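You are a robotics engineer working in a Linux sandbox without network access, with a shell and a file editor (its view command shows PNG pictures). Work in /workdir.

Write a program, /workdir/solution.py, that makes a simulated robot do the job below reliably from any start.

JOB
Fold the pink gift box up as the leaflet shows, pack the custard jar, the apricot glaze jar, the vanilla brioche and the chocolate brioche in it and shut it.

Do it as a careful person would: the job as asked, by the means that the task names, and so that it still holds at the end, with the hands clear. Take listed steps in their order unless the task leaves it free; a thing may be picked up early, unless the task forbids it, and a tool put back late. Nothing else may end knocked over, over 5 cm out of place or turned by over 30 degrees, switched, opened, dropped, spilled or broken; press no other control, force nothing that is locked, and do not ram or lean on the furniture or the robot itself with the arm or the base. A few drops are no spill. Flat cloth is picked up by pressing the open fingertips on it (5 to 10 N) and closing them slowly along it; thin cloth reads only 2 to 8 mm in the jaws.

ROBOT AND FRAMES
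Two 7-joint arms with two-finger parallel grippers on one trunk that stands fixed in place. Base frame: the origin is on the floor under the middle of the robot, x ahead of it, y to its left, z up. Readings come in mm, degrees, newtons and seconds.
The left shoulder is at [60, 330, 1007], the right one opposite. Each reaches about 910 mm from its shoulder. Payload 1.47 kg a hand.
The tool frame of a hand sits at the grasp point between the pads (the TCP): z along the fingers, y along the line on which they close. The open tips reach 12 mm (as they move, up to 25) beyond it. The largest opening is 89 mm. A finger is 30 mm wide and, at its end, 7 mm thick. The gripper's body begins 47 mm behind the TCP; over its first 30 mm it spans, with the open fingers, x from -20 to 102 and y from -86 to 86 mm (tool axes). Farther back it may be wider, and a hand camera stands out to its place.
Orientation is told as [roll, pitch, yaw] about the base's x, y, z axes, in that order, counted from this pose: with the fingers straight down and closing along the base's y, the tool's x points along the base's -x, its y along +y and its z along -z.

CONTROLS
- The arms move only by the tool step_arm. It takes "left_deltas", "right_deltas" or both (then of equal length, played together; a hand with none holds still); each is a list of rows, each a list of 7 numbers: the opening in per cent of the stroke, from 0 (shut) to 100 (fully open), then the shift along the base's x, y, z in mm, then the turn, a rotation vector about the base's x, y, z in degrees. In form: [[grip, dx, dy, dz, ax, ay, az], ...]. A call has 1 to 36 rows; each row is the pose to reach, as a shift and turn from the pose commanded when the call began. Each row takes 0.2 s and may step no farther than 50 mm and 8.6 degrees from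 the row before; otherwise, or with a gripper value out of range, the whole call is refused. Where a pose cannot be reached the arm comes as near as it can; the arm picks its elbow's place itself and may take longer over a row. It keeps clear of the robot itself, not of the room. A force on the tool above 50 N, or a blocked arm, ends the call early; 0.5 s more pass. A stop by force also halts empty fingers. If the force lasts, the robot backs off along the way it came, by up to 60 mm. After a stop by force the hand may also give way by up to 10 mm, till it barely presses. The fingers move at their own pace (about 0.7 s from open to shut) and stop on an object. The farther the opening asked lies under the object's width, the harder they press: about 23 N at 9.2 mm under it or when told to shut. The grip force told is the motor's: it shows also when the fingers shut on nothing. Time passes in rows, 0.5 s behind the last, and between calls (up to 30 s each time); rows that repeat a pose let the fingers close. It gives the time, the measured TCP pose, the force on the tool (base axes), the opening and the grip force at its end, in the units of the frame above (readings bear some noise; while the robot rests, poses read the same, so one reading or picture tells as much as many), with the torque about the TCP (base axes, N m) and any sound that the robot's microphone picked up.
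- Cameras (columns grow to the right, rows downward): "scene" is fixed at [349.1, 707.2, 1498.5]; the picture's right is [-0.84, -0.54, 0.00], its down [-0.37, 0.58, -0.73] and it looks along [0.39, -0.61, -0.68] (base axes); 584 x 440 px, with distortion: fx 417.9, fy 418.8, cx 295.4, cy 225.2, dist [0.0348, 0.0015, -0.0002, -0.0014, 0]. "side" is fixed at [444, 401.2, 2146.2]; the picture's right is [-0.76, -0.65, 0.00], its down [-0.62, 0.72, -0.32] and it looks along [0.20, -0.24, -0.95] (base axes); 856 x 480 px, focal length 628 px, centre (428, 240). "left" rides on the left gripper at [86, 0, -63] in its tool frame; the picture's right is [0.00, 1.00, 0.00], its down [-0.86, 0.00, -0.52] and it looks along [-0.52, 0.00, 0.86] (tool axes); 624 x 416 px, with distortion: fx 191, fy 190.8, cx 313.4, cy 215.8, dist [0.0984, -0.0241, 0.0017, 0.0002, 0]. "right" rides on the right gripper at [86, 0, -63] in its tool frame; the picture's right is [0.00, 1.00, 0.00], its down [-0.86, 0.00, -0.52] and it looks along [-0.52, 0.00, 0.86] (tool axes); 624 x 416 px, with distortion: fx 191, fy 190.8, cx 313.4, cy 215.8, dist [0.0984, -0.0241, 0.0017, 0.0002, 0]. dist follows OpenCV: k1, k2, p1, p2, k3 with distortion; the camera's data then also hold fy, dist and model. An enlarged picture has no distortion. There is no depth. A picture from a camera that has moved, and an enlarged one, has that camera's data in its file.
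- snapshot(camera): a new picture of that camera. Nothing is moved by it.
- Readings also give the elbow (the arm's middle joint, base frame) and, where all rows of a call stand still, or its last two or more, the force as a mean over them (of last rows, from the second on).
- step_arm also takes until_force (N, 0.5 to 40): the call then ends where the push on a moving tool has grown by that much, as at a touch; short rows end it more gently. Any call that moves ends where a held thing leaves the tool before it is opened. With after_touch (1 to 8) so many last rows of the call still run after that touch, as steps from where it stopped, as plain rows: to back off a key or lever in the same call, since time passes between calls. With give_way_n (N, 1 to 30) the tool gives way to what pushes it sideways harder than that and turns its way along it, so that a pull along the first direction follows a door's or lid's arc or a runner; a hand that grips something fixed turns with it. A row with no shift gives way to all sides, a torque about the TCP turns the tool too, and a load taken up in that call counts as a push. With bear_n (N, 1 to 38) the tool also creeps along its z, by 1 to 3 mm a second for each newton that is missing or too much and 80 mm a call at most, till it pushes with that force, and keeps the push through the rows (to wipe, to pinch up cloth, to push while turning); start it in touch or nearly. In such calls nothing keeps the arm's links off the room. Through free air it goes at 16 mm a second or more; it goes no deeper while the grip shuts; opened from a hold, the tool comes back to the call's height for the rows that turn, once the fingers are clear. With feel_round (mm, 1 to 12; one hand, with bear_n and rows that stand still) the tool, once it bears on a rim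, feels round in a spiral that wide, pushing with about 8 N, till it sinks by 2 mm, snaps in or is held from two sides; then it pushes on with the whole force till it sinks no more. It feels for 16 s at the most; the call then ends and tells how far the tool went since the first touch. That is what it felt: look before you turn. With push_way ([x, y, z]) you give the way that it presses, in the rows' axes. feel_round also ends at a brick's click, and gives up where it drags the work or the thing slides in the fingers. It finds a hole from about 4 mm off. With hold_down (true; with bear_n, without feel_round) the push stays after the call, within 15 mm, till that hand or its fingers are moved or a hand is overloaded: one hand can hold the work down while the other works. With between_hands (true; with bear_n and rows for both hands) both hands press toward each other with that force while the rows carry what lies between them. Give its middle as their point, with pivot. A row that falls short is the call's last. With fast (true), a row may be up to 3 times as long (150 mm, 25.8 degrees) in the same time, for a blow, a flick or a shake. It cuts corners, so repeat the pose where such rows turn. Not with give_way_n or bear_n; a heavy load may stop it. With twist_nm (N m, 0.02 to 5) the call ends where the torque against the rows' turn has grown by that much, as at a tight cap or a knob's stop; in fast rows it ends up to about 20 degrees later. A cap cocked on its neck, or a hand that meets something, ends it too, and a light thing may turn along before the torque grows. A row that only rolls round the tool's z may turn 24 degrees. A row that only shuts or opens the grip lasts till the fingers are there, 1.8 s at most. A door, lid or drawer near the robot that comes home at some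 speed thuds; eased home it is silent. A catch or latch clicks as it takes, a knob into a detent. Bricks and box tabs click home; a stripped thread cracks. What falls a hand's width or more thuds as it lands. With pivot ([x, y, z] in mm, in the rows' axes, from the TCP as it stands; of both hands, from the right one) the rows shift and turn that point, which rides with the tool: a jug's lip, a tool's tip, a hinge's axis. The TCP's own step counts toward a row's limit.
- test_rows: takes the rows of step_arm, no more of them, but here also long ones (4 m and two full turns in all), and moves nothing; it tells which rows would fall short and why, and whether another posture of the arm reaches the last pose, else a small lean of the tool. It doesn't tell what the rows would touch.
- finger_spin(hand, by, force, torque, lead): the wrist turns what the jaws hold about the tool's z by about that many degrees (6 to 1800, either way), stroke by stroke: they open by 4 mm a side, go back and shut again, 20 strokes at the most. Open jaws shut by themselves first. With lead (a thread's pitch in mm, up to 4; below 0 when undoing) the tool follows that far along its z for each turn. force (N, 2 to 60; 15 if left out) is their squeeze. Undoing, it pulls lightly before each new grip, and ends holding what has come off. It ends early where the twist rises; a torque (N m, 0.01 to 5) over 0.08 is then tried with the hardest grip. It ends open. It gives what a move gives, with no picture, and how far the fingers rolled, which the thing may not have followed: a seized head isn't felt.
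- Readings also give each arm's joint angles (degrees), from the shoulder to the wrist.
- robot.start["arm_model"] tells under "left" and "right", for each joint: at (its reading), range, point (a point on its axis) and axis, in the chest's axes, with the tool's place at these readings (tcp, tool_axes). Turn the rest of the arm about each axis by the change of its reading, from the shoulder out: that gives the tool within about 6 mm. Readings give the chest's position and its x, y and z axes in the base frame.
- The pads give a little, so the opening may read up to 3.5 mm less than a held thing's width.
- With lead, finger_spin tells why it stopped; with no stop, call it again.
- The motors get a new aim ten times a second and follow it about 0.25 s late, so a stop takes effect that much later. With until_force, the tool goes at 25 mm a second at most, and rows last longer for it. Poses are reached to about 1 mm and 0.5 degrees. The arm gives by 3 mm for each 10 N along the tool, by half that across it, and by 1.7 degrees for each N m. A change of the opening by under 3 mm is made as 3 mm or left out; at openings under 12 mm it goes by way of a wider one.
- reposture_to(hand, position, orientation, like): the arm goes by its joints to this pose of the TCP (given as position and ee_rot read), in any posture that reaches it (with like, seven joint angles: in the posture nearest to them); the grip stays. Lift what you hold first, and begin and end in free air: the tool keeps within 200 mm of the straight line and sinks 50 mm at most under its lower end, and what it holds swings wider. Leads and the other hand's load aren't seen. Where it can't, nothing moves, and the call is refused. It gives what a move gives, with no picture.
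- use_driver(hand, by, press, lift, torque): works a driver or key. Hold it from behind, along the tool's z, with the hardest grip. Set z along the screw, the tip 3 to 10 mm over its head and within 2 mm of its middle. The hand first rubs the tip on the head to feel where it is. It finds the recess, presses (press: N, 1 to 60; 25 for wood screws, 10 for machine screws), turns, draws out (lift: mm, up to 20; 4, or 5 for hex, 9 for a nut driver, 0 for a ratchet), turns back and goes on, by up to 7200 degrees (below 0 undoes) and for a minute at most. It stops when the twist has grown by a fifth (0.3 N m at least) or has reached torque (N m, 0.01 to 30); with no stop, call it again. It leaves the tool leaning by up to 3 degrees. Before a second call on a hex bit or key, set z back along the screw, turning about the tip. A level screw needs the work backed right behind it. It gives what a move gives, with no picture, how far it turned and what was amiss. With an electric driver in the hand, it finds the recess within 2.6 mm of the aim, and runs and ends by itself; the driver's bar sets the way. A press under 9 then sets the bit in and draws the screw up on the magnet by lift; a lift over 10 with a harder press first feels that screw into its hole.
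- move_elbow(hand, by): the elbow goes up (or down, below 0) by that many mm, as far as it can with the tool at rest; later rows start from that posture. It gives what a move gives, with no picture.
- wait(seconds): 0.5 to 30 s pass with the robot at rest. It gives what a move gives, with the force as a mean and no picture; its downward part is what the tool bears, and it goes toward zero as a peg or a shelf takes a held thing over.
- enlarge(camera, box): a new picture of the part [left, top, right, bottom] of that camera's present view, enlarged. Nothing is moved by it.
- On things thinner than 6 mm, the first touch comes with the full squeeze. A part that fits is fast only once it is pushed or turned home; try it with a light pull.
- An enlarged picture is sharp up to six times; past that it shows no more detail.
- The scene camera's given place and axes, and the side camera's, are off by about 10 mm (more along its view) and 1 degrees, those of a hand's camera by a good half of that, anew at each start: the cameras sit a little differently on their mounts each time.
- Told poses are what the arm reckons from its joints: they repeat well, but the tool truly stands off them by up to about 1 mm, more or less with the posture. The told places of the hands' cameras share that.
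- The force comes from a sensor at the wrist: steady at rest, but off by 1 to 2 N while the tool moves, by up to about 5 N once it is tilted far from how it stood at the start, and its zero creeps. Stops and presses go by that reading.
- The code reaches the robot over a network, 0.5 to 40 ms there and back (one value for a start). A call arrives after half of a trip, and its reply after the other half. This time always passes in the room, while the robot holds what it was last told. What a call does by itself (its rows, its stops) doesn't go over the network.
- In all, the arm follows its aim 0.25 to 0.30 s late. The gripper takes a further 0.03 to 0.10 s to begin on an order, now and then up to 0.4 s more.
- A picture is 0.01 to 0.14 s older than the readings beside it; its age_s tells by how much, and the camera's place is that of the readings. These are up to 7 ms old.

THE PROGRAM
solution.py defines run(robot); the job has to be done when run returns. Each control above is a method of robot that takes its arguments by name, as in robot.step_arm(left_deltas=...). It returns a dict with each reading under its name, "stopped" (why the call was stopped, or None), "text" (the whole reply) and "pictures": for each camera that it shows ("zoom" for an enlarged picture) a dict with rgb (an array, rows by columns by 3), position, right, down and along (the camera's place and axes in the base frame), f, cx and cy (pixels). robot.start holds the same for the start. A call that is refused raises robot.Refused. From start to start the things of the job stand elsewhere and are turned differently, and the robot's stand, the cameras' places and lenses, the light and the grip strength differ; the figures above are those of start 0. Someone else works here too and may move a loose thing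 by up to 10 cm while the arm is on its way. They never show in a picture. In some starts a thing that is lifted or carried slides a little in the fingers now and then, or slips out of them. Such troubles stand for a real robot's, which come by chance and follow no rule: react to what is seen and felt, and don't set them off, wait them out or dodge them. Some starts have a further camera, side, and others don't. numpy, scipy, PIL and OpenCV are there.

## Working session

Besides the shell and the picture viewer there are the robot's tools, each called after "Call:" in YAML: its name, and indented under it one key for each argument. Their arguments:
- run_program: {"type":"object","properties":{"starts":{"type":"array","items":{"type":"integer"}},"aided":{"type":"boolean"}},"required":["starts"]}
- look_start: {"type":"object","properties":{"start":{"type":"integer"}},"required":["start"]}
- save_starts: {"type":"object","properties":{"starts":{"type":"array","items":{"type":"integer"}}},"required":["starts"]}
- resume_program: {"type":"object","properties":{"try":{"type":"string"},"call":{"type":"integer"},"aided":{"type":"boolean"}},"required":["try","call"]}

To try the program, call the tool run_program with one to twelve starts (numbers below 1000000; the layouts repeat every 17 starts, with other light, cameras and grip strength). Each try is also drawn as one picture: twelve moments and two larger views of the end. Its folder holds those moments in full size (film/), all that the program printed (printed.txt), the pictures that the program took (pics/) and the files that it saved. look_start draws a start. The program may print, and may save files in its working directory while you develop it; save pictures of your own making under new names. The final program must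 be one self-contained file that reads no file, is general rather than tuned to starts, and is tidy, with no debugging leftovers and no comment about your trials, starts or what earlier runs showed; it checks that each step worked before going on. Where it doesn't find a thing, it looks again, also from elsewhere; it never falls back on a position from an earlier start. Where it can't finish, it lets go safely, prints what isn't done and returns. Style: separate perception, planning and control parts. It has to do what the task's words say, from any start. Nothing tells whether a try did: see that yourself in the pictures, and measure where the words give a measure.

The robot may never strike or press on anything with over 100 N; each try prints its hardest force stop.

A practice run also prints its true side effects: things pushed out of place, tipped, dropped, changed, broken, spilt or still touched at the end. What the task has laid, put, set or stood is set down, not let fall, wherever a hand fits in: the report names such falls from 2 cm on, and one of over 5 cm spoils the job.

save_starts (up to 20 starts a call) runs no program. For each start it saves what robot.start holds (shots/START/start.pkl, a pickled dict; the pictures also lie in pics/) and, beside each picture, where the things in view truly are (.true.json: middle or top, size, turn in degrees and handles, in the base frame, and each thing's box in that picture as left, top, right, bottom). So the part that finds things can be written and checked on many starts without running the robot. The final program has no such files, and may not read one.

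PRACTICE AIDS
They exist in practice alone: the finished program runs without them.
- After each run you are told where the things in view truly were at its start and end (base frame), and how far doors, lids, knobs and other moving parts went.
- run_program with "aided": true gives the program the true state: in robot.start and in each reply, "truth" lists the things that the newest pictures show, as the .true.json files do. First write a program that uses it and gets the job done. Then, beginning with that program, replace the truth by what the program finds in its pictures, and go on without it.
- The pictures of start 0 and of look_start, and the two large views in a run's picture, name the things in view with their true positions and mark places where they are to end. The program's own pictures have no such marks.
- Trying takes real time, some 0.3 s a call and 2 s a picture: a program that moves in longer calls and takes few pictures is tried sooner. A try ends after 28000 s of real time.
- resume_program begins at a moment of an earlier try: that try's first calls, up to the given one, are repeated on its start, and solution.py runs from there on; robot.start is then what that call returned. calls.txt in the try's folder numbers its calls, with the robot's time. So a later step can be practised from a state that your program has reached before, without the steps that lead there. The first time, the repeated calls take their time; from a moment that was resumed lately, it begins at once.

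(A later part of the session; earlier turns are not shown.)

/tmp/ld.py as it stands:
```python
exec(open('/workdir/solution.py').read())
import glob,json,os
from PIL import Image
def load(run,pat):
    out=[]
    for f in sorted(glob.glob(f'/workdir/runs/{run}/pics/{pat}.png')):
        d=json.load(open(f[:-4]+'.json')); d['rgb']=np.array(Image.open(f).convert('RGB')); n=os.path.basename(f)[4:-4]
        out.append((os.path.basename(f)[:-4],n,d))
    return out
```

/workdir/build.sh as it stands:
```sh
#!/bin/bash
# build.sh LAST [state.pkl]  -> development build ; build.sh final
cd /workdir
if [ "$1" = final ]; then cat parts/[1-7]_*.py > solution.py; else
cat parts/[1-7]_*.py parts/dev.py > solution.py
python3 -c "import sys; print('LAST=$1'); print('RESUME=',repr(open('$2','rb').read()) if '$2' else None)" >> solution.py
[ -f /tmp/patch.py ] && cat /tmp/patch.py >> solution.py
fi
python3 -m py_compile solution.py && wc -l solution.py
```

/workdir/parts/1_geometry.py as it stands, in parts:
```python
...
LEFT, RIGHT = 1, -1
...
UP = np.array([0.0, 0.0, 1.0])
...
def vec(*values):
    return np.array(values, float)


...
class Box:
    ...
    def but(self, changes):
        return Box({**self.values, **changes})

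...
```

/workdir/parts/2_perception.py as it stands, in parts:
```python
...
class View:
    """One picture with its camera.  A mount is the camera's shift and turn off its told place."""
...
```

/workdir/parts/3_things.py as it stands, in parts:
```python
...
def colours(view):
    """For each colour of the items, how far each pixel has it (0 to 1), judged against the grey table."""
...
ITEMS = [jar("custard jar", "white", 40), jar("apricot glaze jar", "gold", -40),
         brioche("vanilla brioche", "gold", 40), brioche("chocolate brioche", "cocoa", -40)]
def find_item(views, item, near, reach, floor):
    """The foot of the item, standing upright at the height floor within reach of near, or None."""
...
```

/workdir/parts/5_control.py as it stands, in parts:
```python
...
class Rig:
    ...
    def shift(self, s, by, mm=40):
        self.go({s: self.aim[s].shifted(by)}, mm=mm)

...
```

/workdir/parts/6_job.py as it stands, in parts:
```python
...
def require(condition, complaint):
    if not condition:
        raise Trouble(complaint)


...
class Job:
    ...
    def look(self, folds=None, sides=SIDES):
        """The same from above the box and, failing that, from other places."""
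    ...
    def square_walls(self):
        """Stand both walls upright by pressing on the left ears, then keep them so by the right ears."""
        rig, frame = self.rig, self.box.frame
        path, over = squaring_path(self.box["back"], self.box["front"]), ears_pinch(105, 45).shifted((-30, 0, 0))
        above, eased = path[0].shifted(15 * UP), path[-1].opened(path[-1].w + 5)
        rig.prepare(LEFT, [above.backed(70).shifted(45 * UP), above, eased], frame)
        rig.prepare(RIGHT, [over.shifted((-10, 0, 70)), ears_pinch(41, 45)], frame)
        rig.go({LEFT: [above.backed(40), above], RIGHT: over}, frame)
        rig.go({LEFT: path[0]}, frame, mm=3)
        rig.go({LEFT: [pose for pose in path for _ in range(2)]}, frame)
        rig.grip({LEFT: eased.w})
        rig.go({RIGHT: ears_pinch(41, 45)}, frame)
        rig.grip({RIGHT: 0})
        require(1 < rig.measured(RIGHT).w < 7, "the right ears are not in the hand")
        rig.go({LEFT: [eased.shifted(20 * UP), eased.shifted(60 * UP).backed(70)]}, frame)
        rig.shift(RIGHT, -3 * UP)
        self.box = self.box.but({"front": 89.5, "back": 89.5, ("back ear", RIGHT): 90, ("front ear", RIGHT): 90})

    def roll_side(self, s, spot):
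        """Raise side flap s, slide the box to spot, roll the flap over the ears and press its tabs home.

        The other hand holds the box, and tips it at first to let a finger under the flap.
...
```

```bash
cd /workdir; python3 - <<'E'
j=open('parts/6_job.py').read()
j=j.replace('''        rig.shift(RIGHT, -3 * UP)
        self.box = self.box.but({"front": 89.5, "back": 89.5, ("back ear", RIGHT): 90, ("front ear", RIGHT): 90})
''','''        rig.shift(RIGHT, -3 * UP)
        self.box = squared = self.box.but({"front": 89.5, "back": 89.5, ("back ear", RIGHT): 90, ("front ear", RIGHT): 90})
        self.look({"front": 5, "back": 8}, [LEFT])
        require(min(self.box["front"], self.box["back"]) > 85, "the front and back walls do not stand upright")
        self.box = squared
''')
open('parts/6_job.py','w').write(j)
E
cat > /tmp/patch.py <<'E'
FILM=(27,40,(0,70,50),120,["box",("top",1),("inner",1)],"left")
E
./build.sh 6 runs/076_start1/state5.pkl; ls runs/076_start7/pics | tail -8; python3 - <<'E'
exec(open('/tmp/ld.py').read())
d=pickle.load(open('runs/076_start7/state7.pkl','rb'))
nm,n,p=load('076_start7','*_right')[-1]; v=View('right',p,d['mounts']['right']); c=colours(v)
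Image.fromarray(np.hstack([np.clip(v.rgb*1.2,0,255).astype(np.uint8),np.dstack([c['white'],c['gold'],c['cocoa']]).__mul__(255).astype(np.uint8)])).save('view/s.png')
print(nm,find_item([v],ITEMS[0],vec(492,121),110,743))
E
```

```text
1931 solution.py
311_left.json
311_left.png
312_right.json
312_right.png
313_zoom.json
313_zoom.png
315_right.json
315_right.png
315_right None
```

View /workdir/view/s.png

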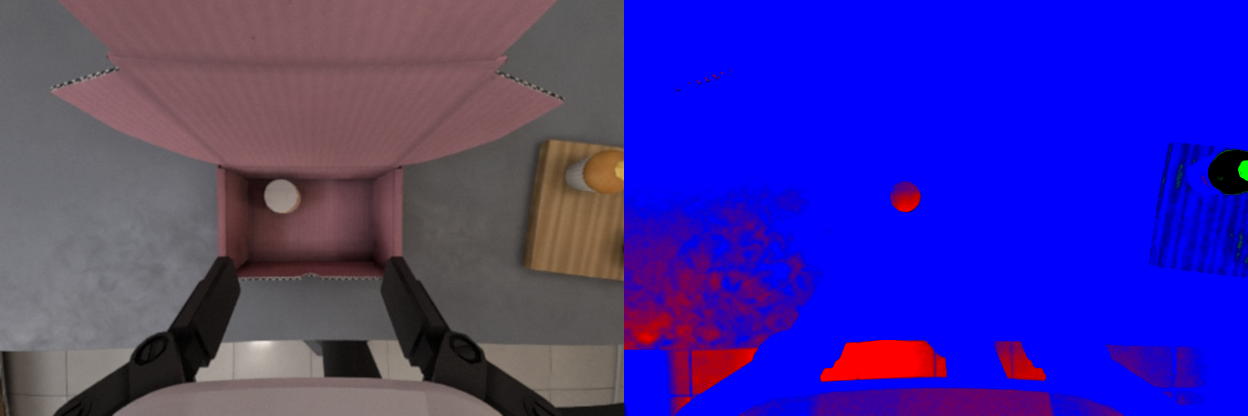

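Call:
resume_program:
  try: "076_start1"
  call: 182
  aided: true

```text
start 1: the program ran to its end; ended at 482 s after 35 calls; force stops 0; side effects: giftbox right front ear is still touched; giftbox right back ear is still touched; picture: runs/080_start1/film.png
truly, at the start (base frame, mm): pink gift box middle [588.0, 241.0, 741.0], turned -142.0 degrees; custard jar middle [520.0, -201.0, 774.0], turned -140.0 degrees; pink gift box inside top [591.0, 238.0, 743.0], turned -142.0 degrees; apricot glaze jar middle [647.0, -213.0, 774.0], turned -140.0 degrees; vanilla brioche middle [589.0, -144.0, 774.0], turned 40.0 degrees; chocolate brioche middle [577.0, -271.0, 774.0], turned 40.0 degrees; pink gift box right wall top middle [447.0, 132.0, 741.0], turned to 0.0 degrees (shut 90.0, open 0.0); pink gift box right outer wall middle [478.0, 156.0, 741.0], turned to 0.0 degrees (shut 90.0, open 0.0); pink gift box right inner wall middle [417.0, 109.0, 741.0], turned to 0.0 degrees (shut 90.0, open 0.0); pink gift box right front ear middle [427.0, 240.0, 741.0], turned to -0.0 degrees (shut 90.0, open 0.0); pink gift box right back ear middle [546.0, 84.0, 741.0], turned to 0.0 degrees (shut 90.0, open 0.0); pink gift box front wall middle [528.0, 319.0, 741.0], turned to 0.0 degrees (shut 90.0, open 0.0); pink gift box back wall middle [649.0, 162.0, 741.0], turned to -0.0 degrees (shut 90.0, open 0.0); pink gift box right lid wing middle [615.0, 11.0, 741.0], turned to 0.0 degrees (shut 90.0, open 0.0); small serving board middle [583.0, -207.0, 746.0], turned -140.0 degrees; pink gift box lid middle [709.0, 84.0, 741.0], turned to 0.0 degrees (shut 90.0, open 0.0)
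truly, at the end (base frame, mm): pink gift box middle [572.0, 195.0, 742.0], turned -90.0 degrees; custard jar middle [520.0, -201.0, 774.0], turned -140.0 degrees; pink gift box inside top [576.0, 195.0, 743.0], turned -90.0 degrees; apricot glaze jar middle [647.0, -213.0, 774.0], turned -140.0 degrees; vanilla brioche middle [589.0, -144.0, 774.0], turned 40.0 degrees; chocolate brioche middle [577.0, -271.0, 774.0], turned 40.0 degrees; pink gift box right front ear middle [536.0, 95.0, 776.0], turned to 89.8 degrees (shut 90.0, open 0.0); pink gift box right back ear middle [607.0, 95.0, 776.0], turned to 89.8 degrees (shut 90.0, open 0.0); pink gift box right outer wall middle [572.0, 56.0, 742.0], turned to 0.0 degrees (shut 90.0, open 0.0); pink gift box right wall top middle [571.0, 17.0, 742.0], turned to 0.1 degrees (shut 90.0, open 0.0); pink gift box right lid wing middle [637.0, 76.0, 876.0], turned to 0.0 degrees (shut 90.0, open 0.0); pink gift box front wall middle [508.0, 195.0, 777.0], turned to 89.9 degrees (shut 90.0, open 0.0); pink gift box back wall middle [636.0, 195.0, 777.0], turned to 89.4 degrees (shut 90.0, open 0.0); pink gift box right inner wall middle [571.0, -21.0, 742.0], turned to -0.0 degrees (shut 90.0, open 0.0); pink gift box lid middle [637.0, 195.0, 875.0], turned to 0.3 degrees (shut 90.0, open 0.0); pink gift box tuck flap middle [637.0, 195.0, 969.0], turned to -0.0 degrees (shut 90.0, open 0.0)
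truly, parts that move: pink gift box right wall top turns from 90 (shut) to 0 (open) degrees: 0 at the start, 0 to 0.1 on the way, 0.1 at the end; pink gift box right outer wall turns from 90 (shut) to 0 (open) degrees: 0 at the start, 0 to 0 on the way, 0 at the end; pink gift box right inner wall turns from 90 (shut) to 0 (open) degrees: 0 at the start, 0 to 0 on the way, -0 at the end; pink gift box right front ear turns from 90 (shut) to 0 (open) degrees: -0 at the start, -0 to 90.1 on the way, 89.8 at the end; pink gift box right back ear turns from 90 (shut) to 0 (open) degrees: 0 at the start, 0 to 90.1 on the way, 89.8 at the end; pink gift box front wall turns from 90 (shut) to 0 (open) degrees: 0 at the start, 0 to 90.7 on the way, 89.9 at the end; pink gift box back wall turns from 90 (shut) to 0 (open) degrees: -0 at the start, -0 to 92.1 on the way, 89.4 at the end; pink gift box right lid wing turns from 90 (shut) to 0 (open) degrees: 0 at the start, 0 to 0 on the way, 0 at the end
  see #18 box 571.1,194.5,-0.1 ag0.95/697 err(0.1,-1.5,-0.1) front=81/80 back=71 lid=-2/0 (Rfe=80/84)
  see #36 box 572.4,193.3,0.0 ag0.95/452 err(0.4,-1.7,0.0) front=84/90 back=91/89
Trouble in folding the left wall: the front and back walls do not stand upright
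   TROUBLE at call 36 lines [1601, 1544, 1309]
```

```bash
cd /workdir; rm -f /tmp/patch.py; wc -l parts/*; cat parts/1_geometry.py parts/2_perception.py
```

```text
  216 parts/1_geometry.py
  292 parts/2_perception.py
  109 parts/3_things.py
  418 parts/4_planning.py
  261 parts/5_control.py
  533 parts/6_job.py
   24 parts/7_run.py
   75 parts/dev.py
 1928 total
"""Fold the pink gift box, pack two jars and two brioches in it and shut it.

Parts: geometry and the model of the box, perception, planning, control, the steps of the job.
Lengths are in mm, angles in degrees, forces in N.  The box's own frame has its origin on the
table under the middle of the bottom panel, u toward the lid, v to the left and z up.
"""
import contextlib
import functools
import itertools
import re

import cv2
import numpy as np
from scipy.spatial.transform import Rotation

# ======================================================================================
# Geometry
# ======================================================================================

LEFT, RIGHT = 1, -1
SIDES = (LEFT, RIGHT)
NAME = {LEFT: "left", RIGHT: "right"}
UP = np.array([0.0, 0.0, 1.0])
TOOL_DOWN = np.diag([-1.0, 1.0, -1.0])


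class Trouble(Exception):
    """A step did not come out as it should."""


def cos(deg):
    return np.cos(np.radians(deg))


def sin(deg):
    return np.sin(np.radians(deg))


def vec(*values):
    return np.array(values, float)


def unit(v):
    v = np.asarray(v, float)
    return v / np.linalg.norm(v)


def wrap(deg):
    return (deg + 180.0) % 360.0 - 180.0


def rot(axis, deg):
    x, y, z = unit(axis)
    k = np.array([[0, -z, y], [z, 0, -x], [-y, x, 0]])
    return np.eye(3) + sin(deg) * k + (1 - cos(deg)) * k @ k


def from_rotvec(deg):
    return Rotation.from_rotvec(np.radians(deg)).as_matrix()


def to_rotvec(matrix):
    return np.degrees(Rotation.from_matrix(matrix).as_rotvec())


def axes(z, x):
    """The right-handed axes with this z, and an x as near as can be to the given one."""
    z, x = unit(z), np.asarray(x, float)
    x = unit(x - z * (x @ z))
    return np.column_stack([x, np.cross(z, x), z])


def lean(azimuth, deg):
    """The direction that points down and by deg toward the azimuth."""
    return vec(cos(azimuth) * sin(deg), sin(azimuth) * sin(deg), -cos(deg))


def sweep(first, last, step):
    return np.linspace(first, last, int(abs(last - first) / step) + 2)


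def lookup(table, x):
    """The row of a table, interpolated at x in its first column."""
    columns = np.array(table, float).T
    return [np.interp(x, columns[0], column) for column in columns[1:]]


def tip_length(opening):
    """How far the fingertips reach beyond the TCP."""
    return 55 * np.cos(np.arcsin((opening / 2 - 9) / 55)) - 29.9


class Pose:
    """Place, axes and opening of a hand."""

    def __init__(self, p, R, w):
        self.p, self.R, self.w = np.array(p, float), np.array(R, float), float(w)

    def shifted(self, d):
        return Pose(self.p + np.asarray(d, float), self.R, self.w)

    def opened(self, w):
        return Pose(self.p, self.R, w)

    def turned(self, axis, deg, about):
        turn = rot(axis, deg)
        return Pose(about + turn @ (self.p - about), turn @ self.R, self.w)

    def backed(self, distance):
        return self.shifted(-distance * self.R[:, 2])


class Frame:
    """An upright frame on the table."""

    def __init__(self, x, y, z, yaw):
        self.o, self.yaw, self.R = vec(x, y, z), yaw, rot(UP, yaw)

    def point(self, p):
        return np.asarray(p, float) @ self.R.T + self.o

    def local(self, p):
        return (np.asarray(p, float) - self.o) @ self.R

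    def pose(self, q):
        return Pose(self.point(q.p), self.R @ q.R, q.w)

    def local_pose(self, q):
        return Pose(self.local(q.p), self.R.T @ q.R, q.w)


# ======================================================================================
# The box: panels of the flat blank and how they hinge
# ======================================================================================

CARD = 3.0
MID = CARD / 2


def rectangle(u0, u1, v0, v1):
    return [(u0, v0), (u1, v0), (u1, v1), (u0, v1)]


def mirrored(outline, ku, kv):
    return [(ku * u, kv * v) for u, v in outline]


def blank_panels():
    """name: (parent, point on the hinge, direction away from it, outline), parents first."""
    ear = [(66, 100), (66, 154), (70, 158.5), (116, 158.5), (129.5, 134), (132, 100)]
    wing = [(136.5, 92), (138, 100), (143, 112), (152, 124), (168, 139), (189, 152.5), (229, 152.5), (251, 92)]
    tuck = [(258, 87), (300, 87), (311, 84), (319, 76), (322, 65)]
    inner = [(-60.5, 181.5), (60.5, 181.5), (58, 250), (-58, 250)]
    panels = {
        "bottom": (None, None, None, rectangle(-64, 64, -103, 103)),
        "front": ("bottom", (-64, 0), (-1, 0), rectangle(-134, -64, -100, 100)),
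        "back": ("bottom", (64, 0), (1, 0), rectangle(64, 134, -100, 100)),
        "lid": ("back", (134, 0), (1, 0), rectangle(134, 258, -92, 92)),
        "tuck": ("lid", (258, 0), (1, 0), tuck + mirrored(tuck[::-1], 1, -1)),
    }
    for s in SIDES:
        out = (0, s)
        panels["front ear", s] = ("front", (0, 100 * s), out, mirrored(ear, -1, s))
        panels["back ear", s] = ("back", (0, 100 * s), out, mirrored(ear, 1, s))
        panels["wing", s] = ("lid", (0, 92 * s), out, mirrored(wing, 1, s))
        panels["outer", s] = ("bottom", (0, 103 * s), out, mirrored(rectangle(-64.5, 64.5, 103, 174.5), 1, s))
        panels["top", s] = (("outer", s), (0, 174.5 * s), out, mirrored(rectangle(-61, 61, 174.5, 181.5), 1, s))
        panels["inner", s] = (("top", s), (0, 181.5 * s), out, mirrored(inner, 1, s))
    return panels


PANELS = blank_panels()


def panel_frames(folds):
    """Rotation and shift of each panel from the flat blank, for these fold angles."""
    frames = {}
    for name, (parent, hinge, away, _) in PANELS.items():
        if parent is None:
            frames[name] = (np.eye(3), np.zeros(3))
        elif not folds.get(name):
            frames[name] = frames[parent]
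        else:
            turn, pivot = rot((away[1], -away[0], 0), folds[name]), vec(*hinge, MID)
            R, t = frames[parent]
            frames[name] = (R @ turn, R @ (pivot - turn @ pivot) + t)
    return frames


class Box:
    """What is known of the box: its place ("x", "y", "z", "yaw") and each panel's fold angle."""

    def __init__(self, values):
        self.values = dict(values)

    def __getitem__(self, key):
        return self.values.get(key, 0.0)

    def but(self, changes):
        return Box({**self.values, **changes})

    def at(self, frame):
        return self.but({"x": frame.o[0], "y": frame.o[1], "yaw": frame.yaw})

    @property
    def frame(self):
        return Frame(self["x"], self["y"], self["z"], self["yaw"])

    def frames(self):
        """Rotation and shift of each panel from the flat blank into the base frame."""
        f = self.frame
        return {name: (f.R @ R, f.point(t)) for name, (R, t) in panel_frames(self.values).items()}

    def corners(self):
        return np.vstack([np.array([(u, v, MID) for u, v in PANELS[name][3]]) @ R.T + t
                          for name, (R, t) in self.frames().items()])


# ======================================================================================
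# Perception: pictures
# ======================================================================================

PINK = 0.055


def sample(image, pixels):
    """The image's values at these (column, row) places, of any shape."""
    flat = np.asarray(pixels, np.float32).reshape(-1, 2)
    padded = np.pad(flat, ((0, -len(flat) % 256), (0, 0))).reshape(-1, 256, 2)
    values = cv2.remap(image, padded, None, cv2.INTER_LINEAR, borderMode=cv2.BORDER_REPLICATE)
    return values.reshape(-1, *image.shape[2:])[:len(flat)].reshape(pixels.shape[:-1] + image.shape[2:])


class View:
    """One picture with its camera.  A mount is the camera's shift and turn off its told place."""

    def __init__(self, camera, picture, mount=np.zeros(6)):
        self.camera = camera
        self.rgb = np.asarray(picture["rgb"], np.float32)
        self.size = vec(self.rgb.shape[1], self.rgb.shape[0])
        self.told_p = np.array(picture["position"], float)
        self.told_R = axes(picture["along"], picture["right"])
        self.focal = vec(picture["f"], picture.get("fy") or picture["f"])
        self.centre = vec(picture["cx"], picture["cy"])
        self.dist = np.array(picture.get("dist") if picture.get("dist") is not None else np.zeros(5), float)
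        self.set_mount(mount)
        self.smooth = cv2.GaussianBlur(self.rgb, (0, 0), 0.8)
        self.light = self.smooth.sum(axis=2)
        magenta = self.smooth[..., 0] + self.smooth[..., 2] - 2 * self.smooth[..., 1]
        ratio = magenta / (self.light + 30)
        plain = ratio[(ratio < PINK) & (self.light > 150)]
        self.magenta = magenta - np.float32(np.median(plain) if plain.size else 0) * self.light
        self.pink = self.magenta / (self.light + 30)
        self.warmth = (self.smooth[..., 0] - self.smooth[..., 2]) / (self.light + 30)
        self.hidden = np.zeros(self.light.shape, np.float32)
        self.coarse = None
        if camera in NAME.values():
            self.hide_own_fingers()

    def set_mount(self, mount):
        self.p = self.told_p + self.told_R @ mount[:3]
        self.R = self.told_R @ from_rotvec(mount[3:])

    def depth(self, points):
        return (points - self.p) @ self.R[:, 2]

    def project(self, points):
        c = (np.asarray(points, float) - self.p) @ self.R
        n = c[..., :2] / np.maximum(c[..., 2:], 1.0)
        x, y, r2 = n[..., 0], n[..., 1], np.minimum((n ** 2).sum(axis=-1), 4.0)
        k1, k2, p1, p2, k3 = self.dist
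        tangential = np.stack([2 * p1 * x * y + p2 * (r2 + 2 * x * x), p1 * (r2 + 2 * y * y) + 2 * p2 * x * y], -1)
        return (n * (1 + r2 * (k1 + r2 * (k2 + r2 * k3)))[..., None] + tangential) * self.focal + self.centre

    def shows(self, points, margin=3):
        """Which points lie in the picture and are not hidden by the robot."""
        px = self.project(points)
        inside = (px > margin).all(axis=-1) & (px < self.size - 1 - margin).all(axis=-1)
        return inside & (self.depth(points) > 25) & (sample(self.hidden, np.clip(px, -9, 9999)) < 0.1)

    def hide_own_fingers(self):
        dark = cv2.morphologyEx((self.smooth.max(axis=2) < 62).astype(np.uint8), cv2.MORPH_OPEN, np.ones((5, 5)))
        dark[:int(0.55 * self.size[1])] = 0
        patches = cv2.connectedComponents(dark)[1]
        dark[~np.isin(patches, patches[int(0.9 * self.size[1]):])] = 0
        self.hidden[cv2.dilate(dark, np.ones((9, 9))) > 0] = 1
        self.hidden[int(0.93 * self.size[1]):] = 1

    def hide_balls(self, balls):
        """Leave out what lies behind these (x, y, z, radius) balls."""
        for ball in balls:
            away = np.linalg.norm(ball[:3] - self.p)
            if away > ball[3] and self.depth(ball[:3]) > 0.25 * away:
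                ring = axes(ball[:3] - self.p, self.R[:, 0] + 0.3 * self.R[:, 1])
                turn = np.arange(0, 360, 30)
                rim = ball[:3] + ball[3] * (np.outer(cos(turn), ring[:, 0]) + np.outer(sin(turn), ring[:, 1]))
                cv2.fillPoly(self.hidden, [np.clip(self.project(rim), -3000, 3000).astype(np.int32)], 1)

    def coarse_masks(self):
        """At half size: which pixels are not hidden, and which are pink."""
        if self.coarse is None:
            size = tuple(int(x * 0.5) for x in self.size)
            hidden, pink = (cv2.resize(x, size, interpolation=cv2.INTER_AREA) for x in (self.hidden, self.pink))
            self.coarse = (hidden < 0.1, (pink > PINK) & (cv2.resize(self.warmth, size) < 0.2))
        return self.coarse

    def from_above(self, image, xs, ys, z):
        """The image laid on a level plane, and which of its cells the picture shows."""
        grid = np.stack(np.broadcast_arrays(xs[:, None], ys[None, :], z), axis=-1).astype(float)
        return sample(image, np.clip(self.project(grid), -9, 9999)), self.shows(grid)


# ======================================================================================
# Perception: the box, by its pink outline
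# ======================================================================================

def outline_samples(step=7.0):
    """For each panel: points along its outline, their outward normals, and which lie on a hinge."""
    samples = {}
    for name, (_, hinge, away, outline) in PANELS.items():
        corners, points, normals = np.array(outline, float), [], []
        for a, b in zip(corners, np.roll(corners, -1, axis=0)):
            count = max(1, int(round(np.linalg.norm(b - a) / step)))
            normal = unit([b[1] - a[1], a[0] - b[0]])
            points += [a + (b - a) * (i + 0.5) / count for i in range(count)]
            normals += [normal * np.sign(normal @ (a - corners.mean(axis=0)))] * count
        points = np.array(points)
        hinges = [panel[1:3] for other, panel in PANELS.items() if panel[0] and name in (other, panel[0])]
        hinged = np.any([abs((points - h) @ d) < 0.1 for h, d in hinges], axis=0)
        samples[name] = (points, np.array(normals), hinged)
    return samples


SAMPLES = outline_samples()
SAMPLE_PANEL = np.concatenate([[i] * len(s[0]) for i, s in enumerate(SAMPLES.values())])
SAMPLE_AT, SAMPLE_OUT, SAMPLE_HINGED = (np.concatenate([s[k] for s in SAMPLES.values()]) for k in range(3))


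def outline_points(frames, eye):
    """The outline samples in the base frame, on the faces turned to the eye, and their directions."""
    R = np.array([f[0] for f in frames.values()])[SAMPLE_PANEL]
    t = np.array([f[1] for f in frames.values()])[SAMPLE_PANEL]
    middle = np.einsum("nij,nj->ni", R[:, :, :2], SAMPLE_AT) + MID * R[:, :, 2] + t
    out = np.einsum("nij,nj->ni", R[:, :, :2], SAMPLE_OUT)
    along = np.cross(R[:, :, 2], out)
    face = R[:, :, 2] * np.sign(((eye - middle) * R[:, :, 2]).sum(axis=1))[:, None]
    grazing = np.cross(along, eye - middle)
    grazing *= (np.sign((grazing * out).sum(axis=1)) / np.linalg.norm(grazing, axis=1))[:, None]
    return middle + MID * np.where(SAMPLE_HINGED[:, None], grazing, face), along, out


def silhouette(view, box, scale=1.0):
    """The pixels that the box would cover."""
    mask = np.zeros((int(view.size[1] * scale), int(view.size[0] * scale)), np.uint8)
    points = outline_points(box.frames(), view.p)[0]
    pixels = np.clip((view.project(points) + 0.5) * scale - 0.5, -3000, 3000)
    ahead = view.depth(points) > 15
    for i in range(len(PANELS)):
        own = (SAMPLE_PANEL == i) & ahead
        if own.sum() > 2:
            cv2.fillPoly(mask, [np.round(pixels[own] * 8).astype(np.int32)], 1, shift=3)
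    return mask


def find_edges(view, box, reach):
    """Look, within reach mm of the box's outline, for where the pink ends.

    Gives the samples expected to show, their normals in the picture, and the edges (nan: none).
    """
    points, along, out = outline_points(box.frames(), view.p)
    pixels = view.project(points)
    normal = (view.project(points + along) - pixels) @ np.array([[0.0, 1.0], [-1.0, 0.0]])
    length = np.linalg.norm(normal, axis=1) + 1e-9
    outward = ((view.project(points + out) - pixels) * normal).sum(axis=1) / length
    normal *= (np.sign(outward) / length)[:, None]
    pixel = view.depth(points) / view.focal[0]
    cover, spots = silhouette(view, box).astype(np.float32), np.clip(pixels, -9, 9999)
    free = sum(sample(cover, spots + k * normal) for k in (2.5, 5.0)) < 0.1
    solid = sample(cover, spots - 4.0 * normal) > 0.9
    afar = np.linalg.norm(points - view.p, axis=1) > 130
    index = np.flatnonzero(free & solid & afar & view.shows(points, 6) & (abs(outward) * pixel > 0.12))
    if not len(index):
        return index, np.zeros((0, 2)), np.zeros((0, 2))
    pixels, normal, span = pixels[index], normal[index], np.clip(reach / pixel[index], 2.5, 40)
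    steps = np.arange(-np.ceil(span.max()) - 3, np.ceil(span.max()) + 4)
    line = pixels[:, None] + steps[None, :, None] * normal[:, None]
    magenta, pink, hidden = (sample(image, line) for image in (view.magenta, view.pink, view.hidden))
    drop = magenta[:, :-2] - magenta[:, 2:]
    before, fall, after = drop[:, 1:-3], drop[:, 2:-2], drop[:, 3:-1]
    edge = ((fall >= before) & (fall > after) & (fall > 0.25 * magenta[:, :-6]) & (pink[:, :-6] > PINK)
            & (pink[:, 6:] < PINK) & (hidden[:, 6:] < 0.1) & (abs(steps[3:-3]) <= span[:, None]))
    best, rows = np.where(edge, abs(steps[3:-3]), 999).argmin(axis=1), np.arange(len(index))
    a, b, c = before[rows, best], fall[rows, best], after[rows, best]
    offset = steps[3:-3][best] + 0.5 * (c - a) / np.maximum(2 * b - a - c, 1e-6)
    return index, normal, pixels + normal * np.where(edge[rows, best], offset, np.nan)[:, None]


def fit_box(views, box, doubt, mounts=None, reaches=(25, 18, 12, 8, 5, 4, 3, 3)):
    """Fit the values named in doubt (with how far each may be off) to the pink outline.

    With mounts, those of the views' cameras are fitted too, in place.
    """
    keys = list(doubt)
    cameras = sorted({view.camera for view in views}) if mounts is not None else []
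    spread = np.r_[[doubt[k] for k in keys], [x for c in cameras for x in MOUNT_DOUBT[c]]]
    prior = np.r_[[box[k] for k in keys], np.zeros(6 * len(cameras))]
    x = np.r_[prior[:len(keys)], [m for c in cameras for m in mounts[c]]]

    def unpack(values):
        for i, camera in enumerate(cameras):
            mounts[camera] = values[len(keys) + 6 * i:][:6].copy()
        for view in views if cameras else []:
            view.set_mount(mounts[view.camera])
        return box.but(dict(zip(keys, values)))

    def misses(values, matches):
        frames = unpack(values).frames()
        return np.concatenate([
            ((view.project(outline_points(frames, view.p)[0][index]) - edges) * normal).sum(axis=1)
            for view, (index, normal, edges) in zip(views, matches)])

    for reach in reaches:
        matches = [find_edges(view, unpack(x), reach) for view in views]
        matches = [tuple(part[np.isfinite(m[2][:, 0])] for part in m) for m in matches]
        miss = misses(x, matches)
        if len(miss) < 12:
            break
        slope = np.column_stack([(misses(x + 0.05 * e, matches) - miss) / 0.05 for e in np.eye(len(x))])
        step = np.zeros(len(x))
        for _ in range(4):
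            weight = 1 / (1 + ((miss + slope @ step) / (reach / 4)) ** 2) / (reach / 3) ** 2
            step = -np.linalg.solve(slope.T @ (weight[:, None] * slope) + np.diag(spread ** -2.0),
                                    slope.T @ (weight * miss) + (x - prior) / spread ** 2)
        x = x + step
    return unpack(x)


MOUNT_DOUBT = {"left": [5] * 3 + [0.6] * 3, "right": [5] * 3 + [0.6] * 3, "scene": [15] * 3 + [1.2] * 3}


def agreement(views, box, panels=None, within=3.0):
    """The share of the outline (of these panels) that is found where it is expected, and its count."""
    wanted = [i for i, name in enumerate(PANELS) if panels is None or name in panels]
    found = []
    for view in views:
        index, _, edges = find_edges(view, box, within)
        found += list(np.isfinite(edges[np.isin(SAMPLE_PANEL[index], wanted), 0]))
    return (np.mean(found) if found else 0.0), len(found)


def mismatch(views, box):
    """The share of the box's pixels in which the pictures and the model differ about pink."""
    wrong = area = 0
    for view in views:
        model, (seen, pink) = silhouette(view, box, 0.5) > 0, view.coarse_masks()
        wrong += np.count_nonzero(seen & (pink != model))
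        area += np.count_nonzero(seen & (pink | model))
    return wrong / max(area, 1)


def search_box(views, box, doubt):
    """Step the values named in doubt, from far steps to near ones, while the pictures fit better."""
    def cost(trial):
        return mismatch(views, trial) + 2e-4 * sum(((trial[k] - box[k]) / doubt[k]) ** 2 for k in doubt)

    best, least = box, cost(box)
    for share in (2.0, 1.0, 0.5, 0.25):
        for _ in range(6):
            before = best
            for key, way in itertools.product(doubt, (1, -1)):
                trial = best.but({key: best[key] + way * share * doubt[key]})
                if cost(trial) < least:
                    best, least = trial, cost(trial)
            if best is before:
                break
    return best


def refit_box(views, box, doubt):
    """The box near where it is expected or, if it does not show there, wherever it has got to."""
    fitted = fit_box(views, search_box(views, box, doubt), doubt)
    if agreement(views, fitted)[0] < 0.75:
        wide = {**doubt, "x": 40, "y": 40, "yaw": 15}
        other = fit_box(views, search_box(views, search_box(views, box, wide), wide), wide)
        if agreement(views, other)[0] > agreement(views, fitted)[0]:
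            return other
    return fitted


def search_flat_blank(views, heights):
    """Where the flat blank lies, at its best match over all places, turns and these heights."""
    cell, best = 6.0, (-np.inf, None)
    xs, ys, around = np.arange(-150, 1350, cell), np.arange(-800, 1100, cell), int(350 / cell)
    shapes = {}
    for yaw in range(-180, 180, 4):
        shape = np.zeros((2 * around + 1,) * 2, np.uint8)
        for panel in PANELS.values():
            corners = np.array(panel[3]) @ rot(UP, yaw)[:2, :2].T / cell + around
            cv2.fillPoly(shape, [np.round(corners[:, ::-1]).astype(np.int32)], 1)
        shapes[yaw] = (2.0 * shape - cv2.dilate(shape, np.ones((9, 9)))).astype(np.float32)
    for z in heights:
        laid = [view.from_above(view.pink, xs, ys, z + CARD) for view in views]
        votes = sum(np.where(pink > PINK, 1.0, -1.0) * seen for pink, seen in laid).astype(np.float32)
        for yaw, shape in shapes.items():
            _, score, _, (j, i) = cv2.minMaxLoc(cv2.matchTemplate(votes, shape, cv2.TM_CCORR))
            if score > best[0]:
                best = (score, Box({"x": xs[i + around], "y": ys[j + around], "z": z, "yaw": yaw}))
    return best[1]
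```

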